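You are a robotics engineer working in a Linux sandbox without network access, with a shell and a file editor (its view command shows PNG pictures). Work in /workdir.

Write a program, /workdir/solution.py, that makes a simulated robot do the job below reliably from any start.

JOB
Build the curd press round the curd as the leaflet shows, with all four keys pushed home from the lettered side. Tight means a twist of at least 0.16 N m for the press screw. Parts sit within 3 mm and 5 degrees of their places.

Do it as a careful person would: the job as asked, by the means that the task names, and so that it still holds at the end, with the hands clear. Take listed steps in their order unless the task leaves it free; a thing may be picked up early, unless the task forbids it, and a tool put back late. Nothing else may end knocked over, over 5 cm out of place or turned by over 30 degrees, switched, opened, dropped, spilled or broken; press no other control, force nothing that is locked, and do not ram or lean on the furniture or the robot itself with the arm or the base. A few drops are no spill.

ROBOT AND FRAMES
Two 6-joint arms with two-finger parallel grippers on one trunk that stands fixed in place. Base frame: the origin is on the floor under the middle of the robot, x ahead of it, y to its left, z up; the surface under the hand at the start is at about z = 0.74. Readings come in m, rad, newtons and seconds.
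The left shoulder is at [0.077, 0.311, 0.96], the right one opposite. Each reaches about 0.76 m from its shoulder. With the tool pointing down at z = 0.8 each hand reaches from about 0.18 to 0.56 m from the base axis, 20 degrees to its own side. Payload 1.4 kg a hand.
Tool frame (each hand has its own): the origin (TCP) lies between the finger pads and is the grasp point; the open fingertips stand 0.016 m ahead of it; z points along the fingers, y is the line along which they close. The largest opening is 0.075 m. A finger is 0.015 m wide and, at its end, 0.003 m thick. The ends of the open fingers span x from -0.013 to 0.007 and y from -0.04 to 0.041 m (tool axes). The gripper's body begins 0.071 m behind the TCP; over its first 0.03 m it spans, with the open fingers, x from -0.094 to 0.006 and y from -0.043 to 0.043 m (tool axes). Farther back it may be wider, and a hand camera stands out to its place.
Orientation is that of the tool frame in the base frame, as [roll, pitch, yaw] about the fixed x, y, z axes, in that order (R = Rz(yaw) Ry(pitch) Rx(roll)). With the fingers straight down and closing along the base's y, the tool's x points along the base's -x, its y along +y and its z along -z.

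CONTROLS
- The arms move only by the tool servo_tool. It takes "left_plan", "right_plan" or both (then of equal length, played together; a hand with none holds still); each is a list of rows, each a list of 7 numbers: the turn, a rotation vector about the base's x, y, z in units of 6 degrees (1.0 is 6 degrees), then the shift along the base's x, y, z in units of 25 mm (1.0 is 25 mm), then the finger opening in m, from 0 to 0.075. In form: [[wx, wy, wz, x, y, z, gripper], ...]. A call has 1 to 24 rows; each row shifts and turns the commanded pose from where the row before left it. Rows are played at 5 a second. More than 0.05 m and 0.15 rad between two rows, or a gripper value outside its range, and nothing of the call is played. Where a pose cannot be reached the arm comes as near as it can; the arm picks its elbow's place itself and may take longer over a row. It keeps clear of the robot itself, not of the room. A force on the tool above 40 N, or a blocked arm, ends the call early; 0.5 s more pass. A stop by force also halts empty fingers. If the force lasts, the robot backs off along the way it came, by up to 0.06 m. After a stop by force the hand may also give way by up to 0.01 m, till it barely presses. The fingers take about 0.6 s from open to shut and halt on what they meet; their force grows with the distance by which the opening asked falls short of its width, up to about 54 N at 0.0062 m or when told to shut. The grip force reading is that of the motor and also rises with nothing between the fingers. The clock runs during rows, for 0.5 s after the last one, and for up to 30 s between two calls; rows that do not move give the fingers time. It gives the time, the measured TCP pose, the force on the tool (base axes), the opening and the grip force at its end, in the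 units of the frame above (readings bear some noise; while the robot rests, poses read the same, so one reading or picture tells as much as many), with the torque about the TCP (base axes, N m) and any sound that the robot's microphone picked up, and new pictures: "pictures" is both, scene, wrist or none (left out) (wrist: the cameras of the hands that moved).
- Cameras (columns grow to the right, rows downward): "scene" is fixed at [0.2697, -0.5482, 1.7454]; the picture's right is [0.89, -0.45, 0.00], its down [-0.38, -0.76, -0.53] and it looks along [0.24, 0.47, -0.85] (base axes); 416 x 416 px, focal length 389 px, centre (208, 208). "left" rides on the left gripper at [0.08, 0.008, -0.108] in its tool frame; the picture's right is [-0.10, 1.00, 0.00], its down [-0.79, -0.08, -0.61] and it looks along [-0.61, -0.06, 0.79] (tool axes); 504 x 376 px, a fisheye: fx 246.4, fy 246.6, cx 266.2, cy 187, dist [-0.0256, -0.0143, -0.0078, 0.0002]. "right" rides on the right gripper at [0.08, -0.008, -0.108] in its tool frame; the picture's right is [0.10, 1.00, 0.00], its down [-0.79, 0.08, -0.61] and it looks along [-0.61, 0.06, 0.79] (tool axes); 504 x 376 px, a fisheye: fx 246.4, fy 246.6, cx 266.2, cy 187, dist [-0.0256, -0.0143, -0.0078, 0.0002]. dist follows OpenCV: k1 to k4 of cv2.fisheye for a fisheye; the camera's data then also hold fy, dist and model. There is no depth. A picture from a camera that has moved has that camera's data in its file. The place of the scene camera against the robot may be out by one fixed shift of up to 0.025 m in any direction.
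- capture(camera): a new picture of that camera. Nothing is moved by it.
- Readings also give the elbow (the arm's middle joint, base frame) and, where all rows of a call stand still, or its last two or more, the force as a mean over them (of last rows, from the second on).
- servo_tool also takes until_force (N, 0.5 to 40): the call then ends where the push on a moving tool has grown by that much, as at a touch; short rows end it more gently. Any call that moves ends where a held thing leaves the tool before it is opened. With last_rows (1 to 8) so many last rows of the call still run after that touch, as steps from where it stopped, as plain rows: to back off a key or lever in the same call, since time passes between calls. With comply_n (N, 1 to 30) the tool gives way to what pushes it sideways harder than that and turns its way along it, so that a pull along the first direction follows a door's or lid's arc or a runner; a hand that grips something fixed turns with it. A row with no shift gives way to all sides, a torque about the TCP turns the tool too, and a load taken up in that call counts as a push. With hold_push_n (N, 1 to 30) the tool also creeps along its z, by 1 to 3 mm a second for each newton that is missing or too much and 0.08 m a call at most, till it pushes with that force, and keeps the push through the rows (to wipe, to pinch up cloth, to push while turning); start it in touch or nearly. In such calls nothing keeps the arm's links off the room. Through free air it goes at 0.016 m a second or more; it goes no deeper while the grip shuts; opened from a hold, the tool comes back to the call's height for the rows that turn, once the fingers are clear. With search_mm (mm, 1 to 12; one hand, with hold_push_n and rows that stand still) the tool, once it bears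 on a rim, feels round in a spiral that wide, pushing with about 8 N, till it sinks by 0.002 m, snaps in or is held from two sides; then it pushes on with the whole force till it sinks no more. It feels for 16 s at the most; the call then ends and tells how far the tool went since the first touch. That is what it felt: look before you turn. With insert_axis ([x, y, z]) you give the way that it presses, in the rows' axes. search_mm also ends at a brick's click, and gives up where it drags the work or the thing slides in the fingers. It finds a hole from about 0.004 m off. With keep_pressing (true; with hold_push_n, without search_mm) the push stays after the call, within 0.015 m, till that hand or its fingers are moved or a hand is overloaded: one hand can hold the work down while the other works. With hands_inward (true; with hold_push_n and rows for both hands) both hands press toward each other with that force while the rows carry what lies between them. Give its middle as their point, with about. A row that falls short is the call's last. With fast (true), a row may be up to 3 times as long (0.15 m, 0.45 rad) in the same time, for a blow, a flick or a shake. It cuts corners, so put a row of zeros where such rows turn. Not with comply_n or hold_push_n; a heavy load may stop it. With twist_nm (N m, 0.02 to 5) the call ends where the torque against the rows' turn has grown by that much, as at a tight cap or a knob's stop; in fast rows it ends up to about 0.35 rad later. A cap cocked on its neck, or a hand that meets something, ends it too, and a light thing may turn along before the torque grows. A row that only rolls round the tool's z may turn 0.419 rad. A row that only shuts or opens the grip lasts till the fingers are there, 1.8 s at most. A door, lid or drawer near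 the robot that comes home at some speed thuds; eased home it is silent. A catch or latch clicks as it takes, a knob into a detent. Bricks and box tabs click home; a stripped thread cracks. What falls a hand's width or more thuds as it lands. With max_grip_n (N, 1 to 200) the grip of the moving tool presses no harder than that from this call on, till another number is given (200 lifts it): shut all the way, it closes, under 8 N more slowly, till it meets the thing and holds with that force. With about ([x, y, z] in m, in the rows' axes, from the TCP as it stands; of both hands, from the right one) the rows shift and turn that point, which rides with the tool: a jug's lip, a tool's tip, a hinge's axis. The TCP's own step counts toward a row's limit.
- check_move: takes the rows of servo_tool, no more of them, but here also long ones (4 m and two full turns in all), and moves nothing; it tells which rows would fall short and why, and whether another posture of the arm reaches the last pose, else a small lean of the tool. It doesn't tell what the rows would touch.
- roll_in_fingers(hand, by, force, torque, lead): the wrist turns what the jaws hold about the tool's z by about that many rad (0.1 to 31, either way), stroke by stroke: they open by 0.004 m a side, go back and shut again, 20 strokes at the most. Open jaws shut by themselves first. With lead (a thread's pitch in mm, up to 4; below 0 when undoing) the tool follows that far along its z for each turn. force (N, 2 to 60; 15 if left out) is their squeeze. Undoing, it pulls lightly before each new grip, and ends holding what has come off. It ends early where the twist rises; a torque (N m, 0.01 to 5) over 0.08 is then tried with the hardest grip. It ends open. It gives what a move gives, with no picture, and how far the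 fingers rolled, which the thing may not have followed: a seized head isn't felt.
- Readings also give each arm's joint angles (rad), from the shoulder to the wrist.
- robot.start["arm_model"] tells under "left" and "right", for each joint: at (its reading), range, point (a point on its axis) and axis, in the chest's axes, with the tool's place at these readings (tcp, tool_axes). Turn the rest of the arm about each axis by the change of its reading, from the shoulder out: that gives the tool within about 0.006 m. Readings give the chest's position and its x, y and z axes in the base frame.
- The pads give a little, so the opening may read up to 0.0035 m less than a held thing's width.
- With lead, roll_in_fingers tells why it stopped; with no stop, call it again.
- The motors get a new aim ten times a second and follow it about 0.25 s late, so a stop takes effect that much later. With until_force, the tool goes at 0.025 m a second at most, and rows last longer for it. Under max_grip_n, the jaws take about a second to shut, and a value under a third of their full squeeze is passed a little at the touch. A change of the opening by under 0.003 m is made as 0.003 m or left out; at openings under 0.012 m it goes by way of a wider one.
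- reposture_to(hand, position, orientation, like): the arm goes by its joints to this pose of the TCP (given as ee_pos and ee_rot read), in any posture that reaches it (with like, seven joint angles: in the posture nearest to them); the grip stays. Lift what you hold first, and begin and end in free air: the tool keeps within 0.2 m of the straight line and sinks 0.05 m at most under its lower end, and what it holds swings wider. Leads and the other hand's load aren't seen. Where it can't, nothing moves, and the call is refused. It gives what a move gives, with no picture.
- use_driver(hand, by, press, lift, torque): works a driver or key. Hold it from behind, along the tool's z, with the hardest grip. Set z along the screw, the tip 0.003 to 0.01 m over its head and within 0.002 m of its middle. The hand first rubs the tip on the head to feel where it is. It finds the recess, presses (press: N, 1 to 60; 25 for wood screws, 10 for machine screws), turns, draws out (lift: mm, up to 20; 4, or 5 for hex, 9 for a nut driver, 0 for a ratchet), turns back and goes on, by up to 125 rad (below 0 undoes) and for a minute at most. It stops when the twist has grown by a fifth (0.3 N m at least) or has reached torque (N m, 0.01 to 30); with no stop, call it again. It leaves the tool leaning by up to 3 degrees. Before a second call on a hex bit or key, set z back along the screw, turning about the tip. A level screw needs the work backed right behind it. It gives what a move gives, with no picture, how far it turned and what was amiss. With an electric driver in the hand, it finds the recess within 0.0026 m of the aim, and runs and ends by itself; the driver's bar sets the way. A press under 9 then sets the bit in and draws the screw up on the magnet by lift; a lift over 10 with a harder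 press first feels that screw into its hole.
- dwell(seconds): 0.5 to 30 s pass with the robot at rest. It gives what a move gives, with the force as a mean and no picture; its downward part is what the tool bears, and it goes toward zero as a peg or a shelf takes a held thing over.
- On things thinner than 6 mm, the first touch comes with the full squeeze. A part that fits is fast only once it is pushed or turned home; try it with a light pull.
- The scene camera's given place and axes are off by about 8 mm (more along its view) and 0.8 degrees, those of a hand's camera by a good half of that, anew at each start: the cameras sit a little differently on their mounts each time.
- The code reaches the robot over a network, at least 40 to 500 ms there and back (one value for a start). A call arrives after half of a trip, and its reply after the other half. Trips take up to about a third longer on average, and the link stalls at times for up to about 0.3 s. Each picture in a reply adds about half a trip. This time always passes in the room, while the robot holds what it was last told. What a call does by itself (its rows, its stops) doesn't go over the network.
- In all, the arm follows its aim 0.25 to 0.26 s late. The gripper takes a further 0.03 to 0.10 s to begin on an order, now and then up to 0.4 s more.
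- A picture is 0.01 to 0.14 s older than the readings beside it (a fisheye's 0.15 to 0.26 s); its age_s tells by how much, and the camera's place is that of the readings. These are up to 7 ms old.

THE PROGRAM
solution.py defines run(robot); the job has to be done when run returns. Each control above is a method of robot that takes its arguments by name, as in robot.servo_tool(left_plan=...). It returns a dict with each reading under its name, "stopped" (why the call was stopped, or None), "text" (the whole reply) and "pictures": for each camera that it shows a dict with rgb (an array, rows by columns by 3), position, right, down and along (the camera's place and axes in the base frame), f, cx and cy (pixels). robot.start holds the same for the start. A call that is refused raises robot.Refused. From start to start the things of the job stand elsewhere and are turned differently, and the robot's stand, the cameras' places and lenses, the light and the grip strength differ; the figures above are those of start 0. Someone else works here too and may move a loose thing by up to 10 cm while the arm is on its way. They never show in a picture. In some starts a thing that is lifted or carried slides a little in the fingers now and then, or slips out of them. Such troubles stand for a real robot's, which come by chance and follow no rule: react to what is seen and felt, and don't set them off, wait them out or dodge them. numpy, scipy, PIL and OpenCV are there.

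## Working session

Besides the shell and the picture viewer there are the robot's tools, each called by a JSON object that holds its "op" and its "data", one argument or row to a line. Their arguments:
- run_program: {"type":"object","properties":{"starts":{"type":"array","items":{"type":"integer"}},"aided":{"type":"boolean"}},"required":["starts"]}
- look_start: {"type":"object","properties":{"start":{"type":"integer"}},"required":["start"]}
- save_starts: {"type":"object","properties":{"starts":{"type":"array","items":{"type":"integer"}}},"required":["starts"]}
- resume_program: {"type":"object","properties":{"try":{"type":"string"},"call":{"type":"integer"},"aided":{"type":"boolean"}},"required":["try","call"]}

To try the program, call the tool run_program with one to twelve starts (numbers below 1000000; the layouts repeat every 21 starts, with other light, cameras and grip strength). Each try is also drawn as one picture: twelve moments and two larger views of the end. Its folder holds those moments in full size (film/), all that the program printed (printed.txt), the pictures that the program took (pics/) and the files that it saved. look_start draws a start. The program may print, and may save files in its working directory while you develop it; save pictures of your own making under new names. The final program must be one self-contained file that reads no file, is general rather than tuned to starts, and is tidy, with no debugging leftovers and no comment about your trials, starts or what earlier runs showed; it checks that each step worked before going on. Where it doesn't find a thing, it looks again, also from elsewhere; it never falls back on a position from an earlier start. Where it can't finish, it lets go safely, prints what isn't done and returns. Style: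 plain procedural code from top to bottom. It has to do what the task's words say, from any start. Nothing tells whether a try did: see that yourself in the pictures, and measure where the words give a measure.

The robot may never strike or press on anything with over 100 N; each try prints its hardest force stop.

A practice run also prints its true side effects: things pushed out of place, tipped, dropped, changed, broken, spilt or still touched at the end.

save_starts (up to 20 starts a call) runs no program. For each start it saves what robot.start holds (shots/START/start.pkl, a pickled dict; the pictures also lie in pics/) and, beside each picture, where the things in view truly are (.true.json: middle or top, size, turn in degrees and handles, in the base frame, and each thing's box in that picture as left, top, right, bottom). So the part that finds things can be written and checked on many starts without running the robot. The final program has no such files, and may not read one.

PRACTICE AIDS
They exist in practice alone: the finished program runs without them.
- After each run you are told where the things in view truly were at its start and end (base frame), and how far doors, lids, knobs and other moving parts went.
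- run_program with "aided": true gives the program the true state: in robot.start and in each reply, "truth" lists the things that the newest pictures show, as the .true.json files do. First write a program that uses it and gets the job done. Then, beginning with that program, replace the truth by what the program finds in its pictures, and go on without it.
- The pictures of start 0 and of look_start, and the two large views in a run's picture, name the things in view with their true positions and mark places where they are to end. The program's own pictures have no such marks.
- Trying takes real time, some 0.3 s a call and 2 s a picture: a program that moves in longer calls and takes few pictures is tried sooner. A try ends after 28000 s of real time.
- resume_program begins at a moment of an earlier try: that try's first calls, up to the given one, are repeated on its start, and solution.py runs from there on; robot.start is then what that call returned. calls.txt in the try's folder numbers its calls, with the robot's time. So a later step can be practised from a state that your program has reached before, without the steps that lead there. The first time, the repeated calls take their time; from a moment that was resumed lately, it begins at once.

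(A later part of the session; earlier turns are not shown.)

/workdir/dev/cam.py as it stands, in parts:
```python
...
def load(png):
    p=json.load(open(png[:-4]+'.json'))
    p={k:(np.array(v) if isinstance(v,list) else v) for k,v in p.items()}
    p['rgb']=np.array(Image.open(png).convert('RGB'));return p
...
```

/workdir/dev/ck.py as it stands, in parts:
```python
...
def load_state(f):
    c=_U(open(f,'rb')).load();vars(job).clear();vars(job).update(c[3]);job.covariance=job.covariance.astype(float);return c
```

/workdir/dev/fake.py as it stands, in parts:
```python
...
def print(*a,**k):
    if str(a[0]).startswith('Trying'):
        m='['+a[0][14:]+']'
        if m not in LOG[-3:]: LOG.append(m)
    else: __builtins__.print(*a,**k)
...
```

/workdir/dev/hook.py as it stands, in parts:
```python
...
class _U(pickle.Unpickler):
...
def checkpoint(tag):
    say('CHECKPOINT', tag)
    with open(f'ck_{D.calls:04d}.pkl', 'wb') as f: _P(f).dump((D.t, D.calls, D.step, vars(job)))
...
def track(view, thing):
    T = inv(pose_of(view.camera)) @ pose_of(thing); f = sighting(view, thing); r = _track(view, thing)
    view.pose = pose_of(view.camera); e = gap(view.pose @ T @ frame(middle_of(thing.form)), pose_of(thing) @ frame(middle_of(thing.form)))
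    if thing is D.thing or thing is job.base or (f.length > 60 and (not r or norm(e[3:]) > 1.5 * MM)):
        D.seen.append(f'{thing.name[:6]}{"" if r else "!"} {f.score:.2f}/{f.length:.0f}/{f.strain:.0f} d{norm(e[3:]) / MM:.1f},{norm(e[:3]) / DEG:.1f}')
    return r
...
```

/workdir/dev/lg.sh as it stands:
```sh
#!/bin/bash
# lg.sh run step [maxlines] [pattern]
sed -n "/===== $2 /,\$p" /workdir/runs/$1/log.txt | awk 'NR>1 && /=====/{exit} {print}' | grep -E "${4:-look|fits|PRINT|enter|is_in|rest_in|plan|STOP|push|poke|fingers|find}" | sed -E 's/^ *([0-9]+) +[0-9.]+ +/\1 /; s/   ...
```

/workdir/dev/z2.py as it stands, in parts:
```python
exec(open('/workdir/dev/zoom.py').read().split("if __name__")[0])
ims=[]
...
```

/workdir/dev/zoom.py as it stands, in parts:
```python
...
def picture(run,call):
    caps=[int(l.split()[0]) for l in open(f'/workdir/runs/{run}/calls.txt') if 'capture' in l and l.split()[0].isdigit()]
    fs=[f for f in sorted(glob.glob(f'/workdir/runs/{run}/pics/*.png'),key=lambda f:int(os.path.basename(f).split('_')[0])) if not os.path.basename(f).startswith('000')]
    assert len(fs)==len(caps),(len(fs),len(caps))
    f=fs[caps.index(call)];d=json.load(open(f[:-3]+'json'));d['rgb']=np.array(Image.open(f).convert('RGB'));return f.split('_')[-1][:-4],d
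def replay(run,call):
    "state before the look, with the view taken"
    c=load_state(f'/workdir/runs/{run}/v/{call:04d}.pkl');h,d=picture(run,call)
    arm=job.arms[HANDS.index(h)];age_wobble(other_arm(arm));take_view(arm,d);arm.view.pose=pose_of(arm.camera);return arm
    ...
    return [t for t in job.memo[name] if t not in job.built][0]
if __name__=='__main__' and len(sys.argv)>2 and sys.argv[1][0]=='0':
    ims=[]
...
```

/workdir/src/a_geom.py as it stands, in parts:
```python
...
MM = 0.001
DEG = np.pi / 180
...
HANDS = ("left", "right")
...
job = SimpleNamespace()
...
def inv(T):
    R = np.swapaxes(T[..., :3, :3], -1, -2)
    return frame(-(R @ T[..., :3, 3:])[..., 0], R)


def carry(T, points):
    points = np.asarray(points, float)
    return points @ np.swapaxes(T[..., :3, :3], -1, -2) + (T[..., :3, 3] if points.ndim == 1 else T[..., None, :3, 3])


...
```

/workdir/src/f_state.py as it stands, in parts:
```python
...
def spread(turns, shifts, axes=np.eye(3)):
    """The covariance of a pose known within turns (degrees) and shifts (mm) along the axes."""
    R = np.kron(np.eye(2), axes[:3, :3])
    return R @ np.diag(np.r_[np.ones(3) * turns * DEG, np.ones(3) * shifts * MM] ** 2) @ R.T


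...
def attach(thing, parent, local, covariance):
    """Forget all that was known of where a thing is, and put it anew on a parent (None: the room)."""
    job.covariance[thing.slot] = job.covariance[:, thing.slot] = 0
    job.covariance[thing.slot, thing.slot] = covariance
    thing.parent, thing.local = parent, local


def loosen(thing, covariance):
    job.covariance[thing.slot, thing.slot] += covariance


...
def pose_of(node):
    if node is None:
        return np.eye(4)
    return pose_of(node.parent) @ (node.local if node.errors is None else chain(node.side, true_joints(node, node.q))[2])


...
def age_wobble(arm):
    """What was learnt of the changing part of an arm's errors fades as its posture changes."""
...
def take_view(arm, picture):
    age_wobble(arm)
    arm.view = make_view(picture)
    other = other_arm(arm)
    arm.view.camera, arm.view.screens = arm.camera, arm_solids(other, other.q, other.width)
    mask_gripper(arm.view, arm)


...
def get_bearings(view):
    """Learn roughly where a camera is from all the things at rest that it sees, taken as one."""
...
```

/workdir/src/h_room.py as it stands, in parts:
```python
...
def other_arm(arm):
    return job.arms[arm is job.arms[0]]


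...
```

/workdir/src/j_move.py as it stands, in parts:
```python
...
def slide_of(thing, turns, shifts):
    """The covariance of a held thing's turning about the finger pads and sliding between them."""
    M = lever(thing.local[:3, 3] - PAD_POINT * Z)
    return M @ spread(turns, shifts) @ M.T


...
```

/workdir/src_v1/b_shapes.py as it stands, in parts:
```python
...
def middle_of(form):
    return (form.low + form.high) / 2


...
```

View /workdir/start0/pics/000_scene.png

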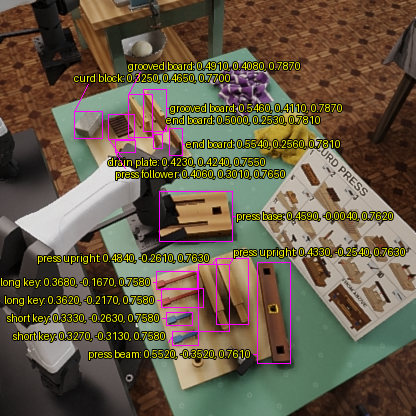

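```bash
cd /workdir; cat dev/t.py | head -60; cat dev/ck.py; for s in 0 2 3; do echo "--- $s"; dev/lg.sh 016_start$s 2 40 "look|fits|PRINT|enter|is_in|rest_in|push" | cut -c1-150; done
```

```text
import os;os.environ["OPENBLAS_NUM_THREADS"]="1"
import glob,pickle,json,sys,os,time
from PIL import Image
for _f in sorted(glob.glob('/workdir/src/*.py')): exec(compile(open(_f).read(),_f,'exec'))
np.set_printoptions(precision=3,suppress=True,linewidth=200)
def pk(f): return pickle.load(open(f,'rb'))
def overlay(view,items,s=2,crop=None,others=True):
    im=cv2.resize(view.rgb,None,fx=s,fy=s,interpolation=cv2.INTER_CUBIC)
    cols=[(0,255,255),(255,0,255),(255,255,0),(0,255,0),(255,0,0),(80,80,255)]
    for k,(form,T) in enumerate(items):
        p,t,w=outline(view,form,T,[it for j,it in enumerate(items) if j!=k] if others else ())
        for u,v in (pixels(view,carry(inv(view.pose)@T,p))+.5)*s:
            if 0<=int(v)<im.shape[0] and 0<=int(u)<im.shape[1]:
                im[int(v):int(v)+(2 if s>3 else 1),int(u):int(u)+(2 if s>3 else 1)]=cols[k%6]
    if crop is not None: im=im[max(0,int(crop[1]*s)):int(crop[3]*s),max(0,int(crop[0]*s)):int(crop[2]*s)]
    return im
def around(view,form,T,pad=12):
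    c=np.array(list(itertools.product(*zip(form.low,form.high))))
    uv=pixels(view,carry(inv(view.pose)@T,np.vstack([c,form.points])));return [*(uv.min(0)-pad),*(uv.max(0)+pad)]
def grid(ims,cols,out='/workdir/tmp/a.png',cell=None):
    if cell: ims=[cv2.resize(i,None,fx=min(cell[0]/i.shape[1],cell[1]/i.shape[0])*.999,fy=min(cell[0]/i.shape[1],cell[1]/i.shape[0])*.999,interpolation=cv2.INTER_AREA) for i in ims]
    w=max(i.shape[1] for i in ims);h=max(i.shape[0] for i in ims)
    S_=np.zeros((h*((len(ims)+cols-1)//cols),w*cols,3),np.uint8)
    for k,i in enumerate(ims): S_[k//cols*h:k//cols*h+i.shape[0],k%cols*w:k%cols*w+i.shape[1]]=i
    Image.fromarray(S_).save(out)
def face(view,T,o,a,b,w,h,s=.2):
    U,V=np.meshgrid(np.arange(int(w/s))+.5,np.arange(int(h/s))+.5)
    P=(np.array(o)+U[...,None]*s*np.array(a)+V[...,None]*s*np.array(b))*MM
    return cv2.remap(view.rgb,pixels(view,carry(inv(view.pose)@T,P)).astype(np.float32),None,cv2.INTER_CUBIC)
def read_pose(r,h): return frame(r[h+'_ee_pos'],Rotation.from_euler('xyz',r[h+'_ee_rot']).as_matrix())
def measure(make,par,sig,obs,blurs=(1.5,1.2,1,.8,.7,.7),K=None):
    """obs: list of [view,T,others]; refines par (dict) and poses"""
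    names=list(sig);par={k:x+.0137*(i+1) for i,(k,x) in enumerate(par.items())};p0=dict(par);K=firmness(3,10) if K is None else K
    for blur in blurs:
        F=make(**par);D=[]
        for n in names:
            G=make(**{**par,n:par[n]+.004})
            if G.points.shape!=F.points.shape: G=make(**{**par,n:par[n]-.004});D.append(-(G.points-F.points)/.004)
            else: D.append((G.points-F.points)/.004)
        from scipy.spatial import cKDTree
        tree=cKDTree(F.points)
        H=np.diag([sig[n]**-2. for n in names]);g=-H@np.array([par[n]-p0[n] for n in names]);back=[]
        for o in obs:
            v,T,oth=o
            P,Tn,W=outline(v,F,T,oth);dd,I=tree.query(P);uv,nn,l=drawn(v,T,P,Tn)
            off,m=edge_peaks(v,uv,nn,int(np.ceil(2.5*blur)));sh=m*np.exp(-off**2/2/blur**2);sh/=sh.sum(1,keepdims=True)+.15
            w=W*np.minimum(l,4)/8/.25
            J=jacobian(v,T,P,nn);A=np.column_stack([(J[:,3:]*(d[I]@T[:3,:3].T)).sum(1) for d in D])
            ws=w*sh.sum(1);wr=w*(sh*off).sum(1)
            Hjj=K+J.T@(J*ws[:,None]);Hja=J.T@(A*ws[:,None]);gj=J.T@wr
            S1=np.linalg.solve(Hjj,Hja);s2=np.linalg.solve(Hjj,gj)
            H=H+A.T@(A*ws[:,None])-Hja.T@S1;g=g+A.T@wr-Hja.T@s2;back.append((S1,s2))
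        d=np.linalg.solve(H,g)
        for n,x in zip(names,d): par[n]+=x
        for o,(S1,s2) in zip(obs,back): o[1]=nudged(o[1],s2-S1@d)
    sd=np.sqrt(np.diag(np.linalg.inv(H)))
    print({n:(round(float(par[n]),2),round(float(x),2)) for n,x in zip(names,sd)})
    return par
if os.path.exists('/workdir/tmp/a.png'): os.remove('/workdir/tmp/a.png')
exec(open('/workdir/dev/t.py').read())
import types
_m = types.ModuleType('solmod'); _m.Node = Node; sys.modules['solmod'] = _m
_STATIC = {**{('kind', n): k for n, k in KINDS.items()}, **{('form', n): k.form for n, k in KINDS.items()}}
class _U(pickle.Unpickler):
    def persistent_load(self, k): return _STATIC.get(tuple(k))
def load_state(f):
    c=_U(open(f,'rb')).load();vars(job).clear();vars(job).update(c[3]);job.covariance=job.covariance.astype(float);return c
--- 0
35 look l plate! 0.19/799/23 d0.0,0.0 T d[-11. -18. -1.] tilt 0 yaw -88.0
36 PRINT Trying again: the plate is not where it was
38 look l base 0.77/281/2 d1.5,0.2 T d[-11. -18. -1.] tilt 0 yaw -88.0
40 look l right 0.70/239/4 d1.9,0.2 | base 0.76/1067/2 d0.7,0.1 T d[-11. -18. -1.] tilt 0 yaw -88.0
42 look l plate 0.77/786/1 d0.4,0.2 T d[15. -3. -1.] tilt 0 yaw -88.0
44 look l plate 0.74/894/3 d0.7,0.3 T d[15. -3. -1.] tilt 0 yaw -88.0
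48 look l plate 0.74/870/0 d0.5,0.2 T d[14. -2. 1.] tilt 0 yaw -88.0
51 look l base 0.87/1157/2 d0.5,0.1 | plate 0.68/873/1 d0.2,0.2 T [4.2 3. 24.5] est [4.2 2.9 24.] tilt 4 yaw 180.0
52 look r base 0.81/1011/3 d0.5,0.3 | plate 0.62/269/5 d0.9,0.2 T [4.2 3. 24.5] est [4. 3.1 24.2] tilt 4 yaw 180.0
54 look l base 0.88/1223/2 d0.3,0.1 | plate 0.73/876/1 d0.1,0.2 T [2.1 -0.6 13.5] est [1.5 -0.4 12.9] tilt 3 yaw 180.0
55 look r base 0.80/1010/2 d0.3,0.1 | plate 0.58/281/2 d0.5,0.1 T [2.1 -0.6 13.5] est [1.5 -0.4 12.8] tilt 3 yaw 180.0
56 enter 1 foot [3.1 -1.1 5.3] rot [-0.2 -3.3 -0.] toe [3.2 -1.1 2.7] F [0. 0. 0.]
57 enter 2 foot [0.5 -1.4 5.7] rot [-0.4 -3.5 0.1] toe [0.6 -1.4 3.1] F [-1.6 0. -1.]
60 look l base 0.88/1220/3 d0.9,0.1 | plate 0.74/870/0 d0.2,0.3 T [1.1 -0.9 13.5] est [1.5 -0.6 12.2] tilt 4 yaw 181.0
61 look r base 0.81/1009/2 d0.4,0.1 | plate 0.60/276/2 d0.4,0.1 T [1.1 -0.9 13.5] est [1.5 -0.5 12.2] tilt 4 yaw 181.0
62 enter 1 foot [3.4 -0.5 5.7] rot [-0.4 -3.4 0.1] toe [3.4 -0.6 3.1] F [0. 0. 0.]
63 enter 2 foot [0.9 -1.1 5.6] rot [-0.6 -3. -0.] toe [1. -1.1 3.3] F [-1.6 0. -1.]
66 look l base 0.88/1215/0 d0.2,0.0 | plate 0.72/871/0 d0.1,0.1 T [1.8 0.4 13.5] est [2. 0.5 12.7] tilt 3 yaw 181.0
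67 look r base 0.80/1010/2 d0.3,0.1 | plate 0.60/274/2 d0.4,0.1 T [1.8 0.4 13.5] est [1.9 0.6 12.9] tilt 3 yaw 181.0
68 enter 1 foot [4.3 0.7 6.] rot [-0.2 -3.5 -0.1] toe [4.3 0.7 3.3] F [0. 0. 0.]
69 enter 2 foot [-0. 1.4 5.6] rot [0. -3.1 0.1] toe [0. 1.3 3.2] F [-1.6 0. -1.]
72 look l base 0.88/1213/4 d1.0,0.1 | plate 0.73/870/0 d0.1,0.2 T [1.8 0.4 13.5] est [1.9 0.1 12.6] tilt 3 yaw 181.0
73 look r base 0.80/1009/1 d0.2,0.0 | plate 0.61/276/2 d0.3,0.1 T [1.8 0.4 13.5] est [1.8 0.2 12.8] tilt 3 yaw 181.0
74 enter 1 foot [3.1 -0.2 3.6] rot [0. -3.1 0.2] toe [3.2 -0.3 1.2] F [0. 0. 0.]
75 enter 2 foot [0.1 -0.1 4.1] rot [0.1 -3.4 -0.1] toe [0.2 -0. 1.5] F [-1.6 0. -1.]
76 enter 2 foot [0.4 -0.4 4.] rot [0.1 -0.2 -0.] F [-0. 0. -1.5]
77 push 1 foot [0.1 -0.4 3.2] rot [-0. -0.1 -0.1] F [0. 0. 0.]
78 push 7 foot [0.6 0.5 4.1] rot [0.1 -0.4 0.1] F [-0. 0. -1.5]
79 rest_in 2 foot [-1.4 -0.2 4.2] rot [-0. 0.3 -0.2] F [0. 0. -1.]
80 look l base 0.88/1154/3 d1.3,0.1 | plate 0.78/758/0 d0.0,0.0 T [-2. -0.7 6.5] est [-2.3 -0.8 6.] tilt 0 yaw 180.0
81 look r base 0.82/983/1 d0.2,0.0 | plate 0.51/263/1 d0.3,0.1 T [-2. -0.7 6.5] est [-2.3 -0.9 5.8] tilt 0 yaw 180.0
81 is_in True foot [-2.3 -0.8 3.3] rot [0.1 0.4 -0.3]
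84 look l base 0.88/1173/4 d1.2,0.2 | plate 0.75/721/0 d0.4,0.5 T [-2. -0.7 5.5] est [-2.5 -0.6 5.7] tilt 0 yaw 180.0
85 look r base 0.83/1061/1 d0.1,0.0 | plate 0.55/409/1 d0.4,0.2 T [-2. -0.7 5.5] est [-2.3 -0.7 5.4] tilt 0 yaw 180.0
85 fits False foot [-2.3 -0.6 2.9] rot [0.3 0.5 -0.1]
85 PRINT Trying again: the plate has not stayed in its place
88 look r plate 0.71/685/4 d0.8,0.6 T [-2. -0.7 5.5] est [-2.3 -0.7 5.3] tilt 0 yaw 180.0
90 look r plate 0.73/776/7 d1.2,0.4 T [-2. -0.7 5.5] est [-2.2 -0.6 5.3] tilt 0 yaw 180.0
94 look r plate 0.78/825/0 d0.3,0.3 T [-1.3 0.5 29.5] est [-1.3 0.3 27.5] tilt 0 yaw 180.0
97 look r base 0.89/1246/4 d0.5,0.2 | plate 0.74/826/0 d0.1,0.0 T [2.1 -0.6 23.5] est [2.7 -0.4 22.1] tilt 3 yaw 181.0
--- 2
38 look l plate 0.82/748/2 d0.4,0.4 T d[-2. 6. -1.] tilt 0 yaw -95.0
40 look l plate 0.82/848/4 d0.9,0.3 T d[-2. 6. -1.] tilt 0 yaw -95.0
44 look l plate 0.80/822/0 d0.1,0.4 T d[-3. 7. 0.] tilt 0 yaw -95.0
48 look l base 0.90/1203/7 d2.4,0.2 | plate 0.68/819/1 d0.1,0.3 T [5.5 6.7 26.5] est [6.3 6. 25.2] tilt 4 yaw 181.0
49 look r base 0.72/1111/2 d0.7,0.1 | plate 0.66/302/3 d0.7,0.2 T [5.8 5.8 26.5] est [5.9 6.2 25.6] tilt 4 yaw 181.0
51 look l base 0.89/1292/1 d0.3,0.1 | plate 0.74/825/2 d0.2,0.1 T [2.2 -0.4 14.5] est [2.4 -0.7 13.3] tilt 3 yaw 180.0
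52 look r base 0.71/1092/2 d0.6,0.0 | plate 0.60/299/2 d0.5,0.1 T [2.2 -0.4 14.5] est [2.3 -0.6 13.5] tilt 3 yaw 180.0
53 enter 1 foot [3.5 -1.1 5.3] rot [0.2 -3.3 -0.3] toe [3.6 -0.8 2.7] F [0. 0. 0.]
54 enter 2 foot [-17.9 2.9 2.1] rot [0.3 0.6 -0.1] toe [-17.9 3. 2.6] F [-1.6 0. -1.]
57 look l base 0.88/1300/4 d1.0,0.2 | plate 0.75/818/1 d0.1,0.7 T [3.7 -2.1 16.5] est [3.2 -2.1 16.1] tilt 3 yaw 181.0
58 look r base 0.71/1098/0 d0.3,0.0 | plate 0.60/307/1 d0.2,0.1 T [3.7 -2.1 16.5] est [3.2 -2.1 16.1] tilt 3 yaw 181.0
60 look l base 0.89/1298/2 d0.6,0.1 | plate 0.74/817/1 d0.1,0.1 T [3.2 -0.1 12.5] est [3.4 -0.1 11.3] tilt 3 yaw 181.0
61 look r base 0.71/1092/0 d0.1,0.0 | plate 0.62/301/2 d0.4,0.1 T [3.2 -0.1 12.5] est [3.3 -0. 11.5] tilt 3 yaw 181.0
62 enter 1 foot [3.2 0.6 2.2] rot [-0. -3. 0.1] toe [3.2 0.5 -0.2] F [0. 0. 0.]
63 enter 2 foot [-0.1 0.3 2.6] rot [-0.2 -3.4 0.1] toe [0. 0.2 -0.] F [-1.6 0. -1.]
64 enter 2 foot [-0.6 1.3 0.1] rot [-0. 0.1 -0.1] F [-0. -0. -1.5]
65 rest_in 2 foot [0.6 0.8 0.2] rot [-0.1 -0.1 -0.1] F [-0. -0. -1.]
66 look l base 0.90/1364/2 d0.5,0.0 | plate 0.74/705/0 d0.2,0.1 T [1. 0.3 3.5] est [0.6 0.2 2.3] tilt 0 yaw 180.0
67 look r base 0.73/1088/1 d0.2,0.0 | plate 0.65/204/1 d0.4,0.1 T [1. 0.3 3.5] est [0.7 0.2 2.1] tilt 0 yaw 180.0
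67 is_in True foot [0.8 0.2 -0.4] rot [-0.1 -0.2 -0.2]
70 look l base 0.90/1301/3 d1.3,0.2 | plate 0.73/691/2 d1.0,1.3 T [1. 0.3 2.5] est [0.1 0.3 2.7] tilt 0 yaw 180.0
71 look r base 0.76/1160/1 d0.1,0.0 | plate 0.65/326/1 d0.4,0.2 T [1. 0.3 2.5] est [0.4 0.3 2.5] tilt 0 yaw 180.0
71 fits True foot [0.3 0.4 -0.] rot [0.5 0.8 0.2]
--- 3
34 look l plate 0.82/733/1 d0.3,0.2 T d[-7. 10. -1.] tilt 0 yaw -90.0
36 look l plate 0.80/821/1 d0.4,0.1 T d[-7. 10. -1.] tilt 0 yaw -90.0
41 look l plate 0.79/804/0 d0.8,0.2 T d[-9. 9. 0.] tilt 0 yaw -90.0
46 look l base 0.84/1190/8 d2.0,0.4 | plate 0.77/803/1 d0.2,0.1 T [4.7 -1.9 26.5] est [4.9 -2.1 25.5] tilt 4 yaw 180.0
47 look r base 0.80/1022/11 d2.2,0.4 | plate 0.60/279/7 d1.2,0.3 T [4.6 -2. 26.5] est [4.6 -1.9 25.7] tilt 4 yaw 180.0
49 look l base 0.87/1333/2 d0.6,0.1 | plate 0.76/807/1 d0.2,0.2 T [2.2 -0.5 14.5] est [2. -0.2 13.6] tilt 3 yaw 180.0
50 look r base 0.80/1014/2 d0.6,0.2 | plate 0.63/289/1 d0.2,0.1 T [2.2 -0.5 14.5] est [2. -0.2 13.7] tilt 3 yaw 180.0
51 enter 1 foot [3. -0.3 5.7] rot [-0.1 -3.2 -0.] toe [3.1 -0.3 3.2] F [0. 0. 0.]
52 enter 2 foot [-17.7 2.7 3.3] rot [0.6 0.4 -0.2] toe [-17.7 2.9 3.6] F [-1.6 -0. -1.]
55 look l base 0.87/1332/1 d0.4,0.1 | plate 0.78/808/0 d0.3,0.3 T [1.2 -0.8 12.5] est [1.3 -0.1 12.1] tilt 3 yaw 180.0
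56 look r base 0.80/1022/1 d0.3,0.1 | plate 0.63/286/1 d0.4,0.1 T [1.2 -0.8 12.5] est [1.4 -0.1 12.] tilt 3 yaw 180.0
57 enter 1 foot [3.3 0.9 4.4] rot [0.1 -3.1 0.3] toe [3.4 0.7 2.1] F [0. 0. 0.]
58 enter 2 foot [-0.4 1. 2.7] rot [0.1 -3.1 0.] toe [-0.4 1. 0.4] F [-1.6 -0. -1.]
59 enter 2 foot [-0. 0.5 0.8] rot [0.1 0.4 0.1] F [0. -0. -1.5]
60 rest_in 2 foot [0.1 0.9 0.7] rot [-0. 0. 0.2] F [0. 0. -1.]
61 look l base 0.87/1296/1 d0.5,0.1 | plate 0.80/693/0 d0.1,0.3 T [-0. -0.1 3.5] est [0.3 0.5 3.5] tilt 0 yaw 180.0
62 look r base 0.82/996/1 d0.1,0.0 | plate 0.62/190/1 d0.4,0.1 T [-0. -0.1 3.5] est [0.5 0.5 3.3] tilt 0 yaw 180.0
62 is_in True foot [0.5 0.5 0.8] rot [-0.1 0.1 -0.]
65 look l base 0.88/1296/2 d0.8,0.1 | plate 0.78/679/1 d0.6,1.0 T [-0. -0. 2.5] est [-0. 0.5 3.1] tilt 0 yaw 180.0
66 look r base 0.84/1077/0 d0.1,0.0 | plate 0.66/319/4 d1.0,0.5 T [-0. -0. 2.5] est [0.6 0.4 2.4] tilt 0 yaw 180.0
66 fits True foot [0.5 0.3 -0.1] rot [-0.3 0.7 -0.4]
```

View /workdir/tmp/a.png

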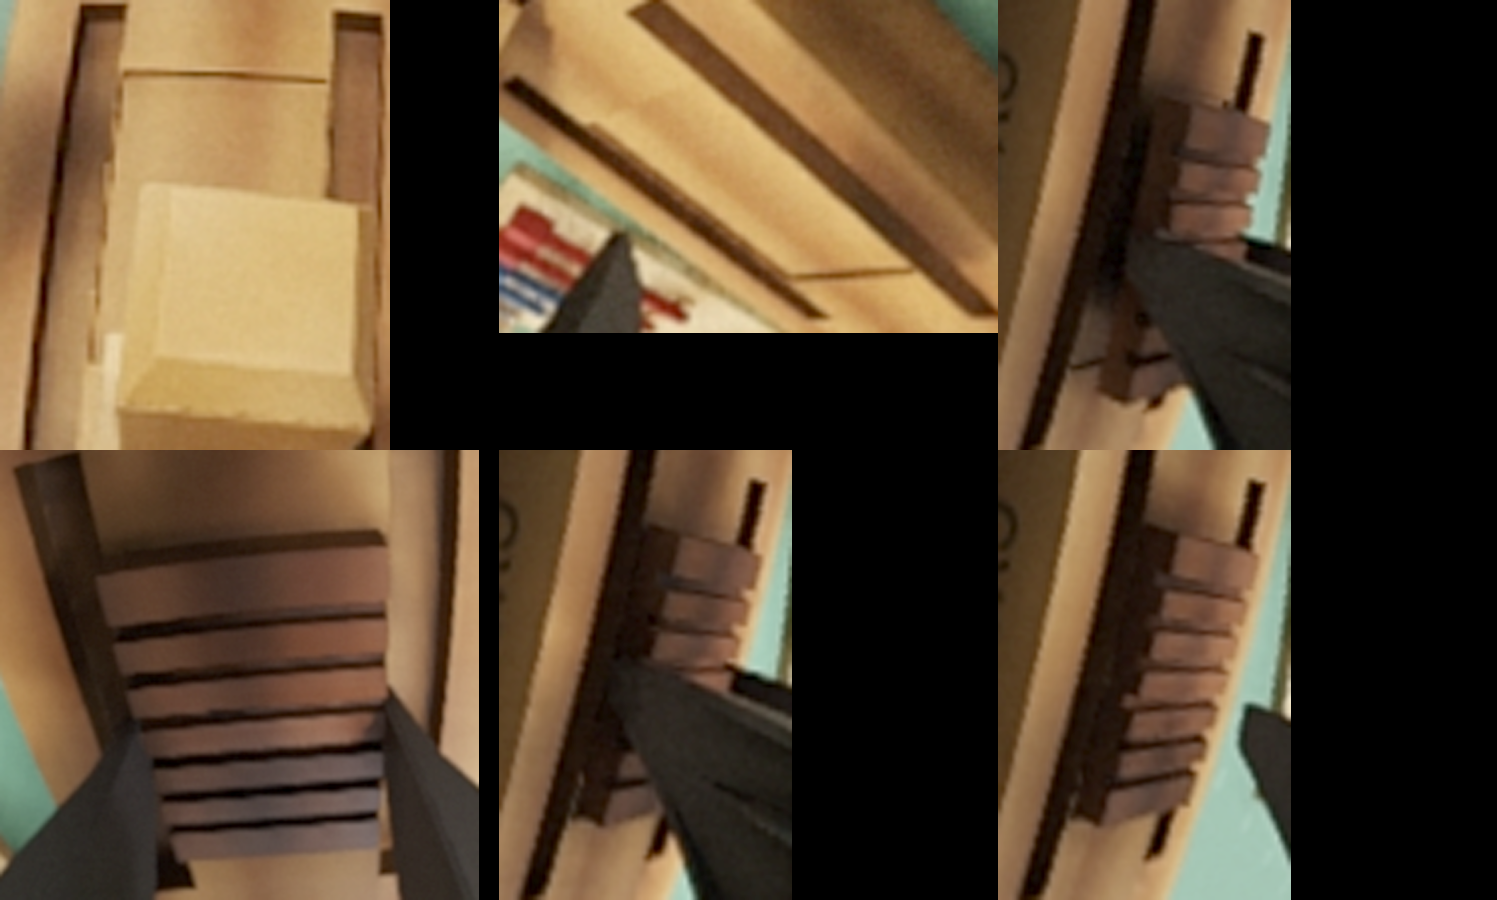

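```bash
cd /workdir; cat > dev/rep.py <<'EOF'
# replay held-part episodes of runs with the current src; compare with logged truth
import sys
_argv=sys.argv; sys.argv=sys.argv[:1]
exec(open('/workdir/dev/zoom.py').read())
sys.argv=_argv
import re,copy
def episodes(run):
    L=open(f'/workdir/runs/{run}/log.txt').read().split('\n');name=None;eps=[];cur=None
    for l in L:
        w=l.split()
        if len(w)<3: continue
        if w[2]=='=====': name=' '.join(w[4:]);cur=None
        if w[2]=='CHECKPOINT' and w[3]=='put': cur=[];eps.append((name,cur))
        if w[2] in('plan','fits') or w[2]=='PRINT': cur=None
        if w[2]=='look' and cur is not None:
            m=re.search(r'T \[([^\]]*)\] est \[([^\]]*)\] tilt (\S+) yaw (\S+)',l)
            cur.append((int(w[0]),m and (np.array(m[1].split(),float),np.array(m[2].split(),float),float(m[3]),float(m[4]))))
    return [(n,c) for n,c in eps if n!='base' and len(c)>1]
def state(run,call): return _U(open(f'/workdir/runs/{run}/v/{call:04d}.pkl','rb')).load()[3]
def play(run,name,calls,verbose=False):
    load_state(f'/workdir/runs/{run}/v/{calls[0][0]:04d}.pkl')
    arm=[a for a in job.arms if a.held is not None][0];thing=arm.held;k=job.things.index(thing);out=[];last=None
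    pairs=[]
    for c,t in calls:
        if pairs and len(pairs[-1])==1 and pairs[-1][0][0]==c-1: pairs[-1].append((c,t))
        else: pairs.append([(c,t)])
    for n,pair in enumerate(pairs):
        S=state(run,pair[0][0]);th=S['things'][k]
        if n and thing.parent is arm:
            if th.parent not in S['arms']:
                on=job.things[S['things'].index(th.parent)] if th.parent is not None else None
                if on is None: break
                arm.held=None;attach(thing,on,inv(pose_of(on))@pose_of(thing),spread(1.2,[1,1,2]))
            else:
                loosen(thing,slide_of(thing,[0.03,0.4,0.03],[0.3,0.02,0.3]))
                if pair[0][0]-last>3: loosen(thing,slide_of(thing,[0.3,1.5,0.3],[0.7,0.1,0.7]));loosen(job.base,spread([0,0,.1],[.3,.3,0]))
        for a,b in zip(job.arms,S['arms']): a.q,a.width=b.q,b.width
        for c,t in (pair[::-1] if WATCHER_FIRST else pair):
            h,d=picture(run,c);a=job.arms[HANDS.index(h)];age_wobble(other_arm(a));take_view(a,d);get_bearings(a.view)
            seen=[o for o in [job.base,*job.built,thing] if not(o is thing and o.name=='curd' and arm.held) and track(a.view,o)]
            last=max(last or 0,c)
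        c,t=pair[-1]
        if t:
            T=inv(pose_of(job.base))@pose_of(thing);e=carry(T,middle_of(thing.form))/MM-t[0];tilt=np.arccos(min(1,abs(T[2,2])))/DEG
            out.append(np.r_[e,tilt-t[2],t[1]-t[0],arm.held is None])
            if verbose: print(run,c,name,'new',e.round(1),'tilt',round(tilt,1),t[2],'old',(t[1]-t[0]).round(1),thing in seen)
    return out
WATCHER_FIRST=int(os.environ.get('WF',0))
exec(os.environ.get('X',''))
if __name__=='__main__':
    names=sys.argv[2].split(',') if len(sys.argv)>2 else None;res={}
    for run in sorted(os.path.basename(p) for p in glob.glob(f'/workdir/runs/{sys.argv[1]}*')):
        for name,calls in episodes(run):
            if names and name not in names: continue
            res.setdefault(name,[]).extend(play(run,name,calls[:int(os.environ.get('N',14))],len(sys.argv)>3))
    for n,r in res.items():
        r=np.array(r)
        if len(r): print(f'{n:11s} n {len(r):3d} mean {r[:,:3].mean(0).round(1)} rms {np.sqrt((r[:,:3]**2).mean(0)).round(2)} max {np.abs(r[:,:3]).max(0).round(1)} tilt rms {np.sqrt((r[:,3]**2).mean()):.1f} max {np.abs(r[:,3]).max():.1f} | old rms {np.sqrt((r[:,4:7]**2).mean(0)).round(2)}')
EOF
time python3 dev/rep.py 016 2>&1 | tail -15
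```

```text
plate       n  22 mean [-0.1  0.1 -0.6] rms [0.45 0.3  0.78] max [1.2 0.7 1.5] tilt rms 0.5 max 1.6 | old rms [0.45 0.29 0.78]
curd        n  12 mean [ 0.6  0.1 -1. ] rms [0.92 0.34 1.15] max [1.9 0.6 2.1] tilt rms 0.9 max 1.7 | old rms [0.93 0.33 1.16]
side board  n  24 mean [-0.1  0.3 -0.1] rms [0.62 0.45 0.39] max [1.3 1.  0.8] tilt rms 0.5 max 0.9 | old rms [0.62 0.46 0.39]
end board   n  43 mean [-0.4  3.8 -2.1] rms [1.   5.15 4.49] max [ 4.7 11.2 21.5] tilt rms 2.0 max 6.9 | old rms [1.   5.17 4.5 ]
follower    n  15 mean [ 0.2 -0.1  1.2] rms [0.38 0.46 1.36] max [0.6 0.9 2.3] tilt rms 0.7 max 1.3 | old rms [0.37 0.46 1.37]
pad         n   4 mean [-0.1 -1.5 -3.9] rms [0.45 1.72 4.38] max [0.7 2.  5.8] tilt rms 1.6 max 2.8 | old rms [0.46 1.68 4.41]
upright     n  58 mean [ 0.8 -0.9  2.1] rms [1.3  1.44 2.58] max [5.6 3.  4.6] tilt rms 1.4 max 2.8 | old rms [1.32 1.41 2.43]
beam        n  12 mean [-0.  -0.3  0.3] rms [1.14 0.74 0.55] max [1.8 1.3 1.1] tilt rms 0.6 max 0.9 | old rms [1.13 0.75 0.55]
short key   n  12 mean [ 1.1  0.4 -1. ] rms [1.22 1.84 1.54] max [1.7 3.4 2.7] tilt rms 89.3 max 91.6 | old rms [1.06 1.36 0.98]
screw       n   2 mean [ 0.5 -2.2 -0.2] rms [0.58 2.25 0.2 ] max [0.8 2.5 0.3] tilt rms 0.3 max 0.4 | old rms [0.58 2.22 0.21]
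real	4m40.162s
user	4m17.425s
sys	0m5.029s
```

```bash
cd /workdir; N=8 python3 dev/rep.py 016_start[01] "end board" v 2>&1 | cut -c1-130 | tail -20; dev/lg.sh 016_start0 6 14 "look|plan|in hand" | cut -c1-170
```

```text
016_start0 208 end board new [-0.8  6.6  0.7] tilt 9.4 10.0 old [-0.8  6.6  0.7] True
016_start0 211 end board new [-1.3 10.2 -3.3] tilt 10.2 12.0 old [-1.3 10.2 -3.3] True
016_start0 214 end board new [-0.4  7.  -0.3] tilt 12.5 13.0 old [-0.4  7.  -0.3] True
016_start0 217 end board new [-0.5  0.8 -0.8] tilt 14.0 12.0 old [-0.5  0.8 -0.8] True
016_start0 244 end board new [ 0.1 11.2  3.3] tilt 11.5 12.0 old [ 0.1 11.2  3.3] True
016_start0 247 end board new [-0.9  3.7 -2.2] tilt 11.5 12.0 old [-0.9  3.7 -2.2] True
016_start0 250 end board new [-0.1  1.7 -1.2] tilt 11.3 11.0 old [-0.1  1.7 -1.2] True
016_start0 253 end board new [ 0.2  1.8 -1.3] tilt 11.5 11.0 old [ 0.2  1.8 -1.3] True
016_start1 98 end board new [-0.5  8.7 -0.9] tilt 9.5 11.0 old [-0.5  8.7 -0.9] True
016_start1 101 end board new [-0.1  5.2  0.4] tilt 13.5 13.0 old [-0.1  5.2  0.4] True
016_start1 104 end board new [-0.5  1.7  2. ] tilt 11.7 11.0 old [-0.5  1.7  2. ] True
016_start1 107 end board new [-0.6  0.9  1.4] tilt 11.0 10.0 old [-0.6  0.9  1.4] True
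016_start1 138 end board new [-0.8 -2.5 -0.8] tilt 10.2 11.0 old [-0.8 -2.5 -0.8] True
016_start1 141 end board new [-0.1  1.6 -0.4] tilt 11.0 12.0 old [-0.1  1.6 -0.4] True
016_start1 144 end board new [ 0.1  2.  -1. ] tilt 11.2 12.0 old [ 0.1  2.  -1. ] True
016_start1 160 end board new [-0.6  3.6 -3.7] tilt 2.9 5.0 old [-0.6  3.6 -3.7] True
016_start1 174 end board new [-0.2  8.2 -3. ] tilt 1.9 5.0 old [-0.2  8.2 -3. ] True
016_start1 179 end board new [-4.7 -3.2 -3.2] tilt 0.5 1.0 old [-4.7 -3.2 -3.2] True
end board   n  18 mean [-0.7  3.8 -0.8] rms [1.23 5.53 2.01] max [ 4.7 11.2  3.7] tilt rms 1.3 max 3.1 | old rms [1.24 5.54 2.01]
195 plan end board left -0.17 direct pt [0. 0. 60.] lean 12 skew 0 seat [468. -16. 785.]
197 look l end bo 0.68/242/7 d2.0,0.6 T d[11. -4. 1.] tilt 0 yaw -87.0
199 look l end bo 0.74/281/10 d1.7,0.6 T d[11. -4. 1.] tilt 0 yaw -87.0
203 look l end bo 0.80/200/6 d1.9,1.2 T d[12. -4. 3.] tilt 1 yaw -87.0
203 in hand [-12.6 -0.8 70.8] [1.1 -0.1 -0.1]
203 plan end board left -0.12 direct pt [0.35 0.41 62.04] lean 12 skew 0 seat [468. -16. 785.]
207 look l base 0.88/721/0 d0.2,0.1 | end bo 0.74/156/4 d0.2,0.2 T [45.2 -0.3 113.6] est [45.5 1.6 109.2] tilt 10 yaw -91.0
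207 in hand [-12.6 -0.7 70.7] [1.3 -0. 0.]
208 look r base 0.90/573/1 d0.4,0.1 | end bo 0.67/274/9 d7.0,1.6 T [45.3 -0.2 113.6] est [44.5 6.4 114.3] tilt 10 yaw -91.0
210 look l base 0.88/739/0 d0.2,0.1 | end bo 0.50/152/22 d12.9,6.0 T [48.8 -5.5 99.6] est [49.6 1.6 87.3] tilt 12 yaw -90.0
210 in hand [-24.2 0.1 75.5] [0.5 -6.9 -0.2]
211 look r base 0.90/573/2 d0.5,0.1 | end bo 0.58/248/10 d9.7,5.2 T [48.8 -5.5 99.6] est [47.5 4.7 96.3] tilt 12 yaw -90.0
213 look l base 0.86/735/1 d0.2,0.1 | end bo 0.49/181/20 d10.1,5.3 T [46.8 -9.2 102.6] est [48.4 -2.4 90.4] tilt 13 yaw -90.0
213 in hand [-24.5 0.1 75.9] [0.8 -6.9 -0.6]
```

```bash
cd /workdir; python3 dev/zoom.py 016_start0 "end board" 3 197 199 203 207 208 210
```

```text
(no output)
```

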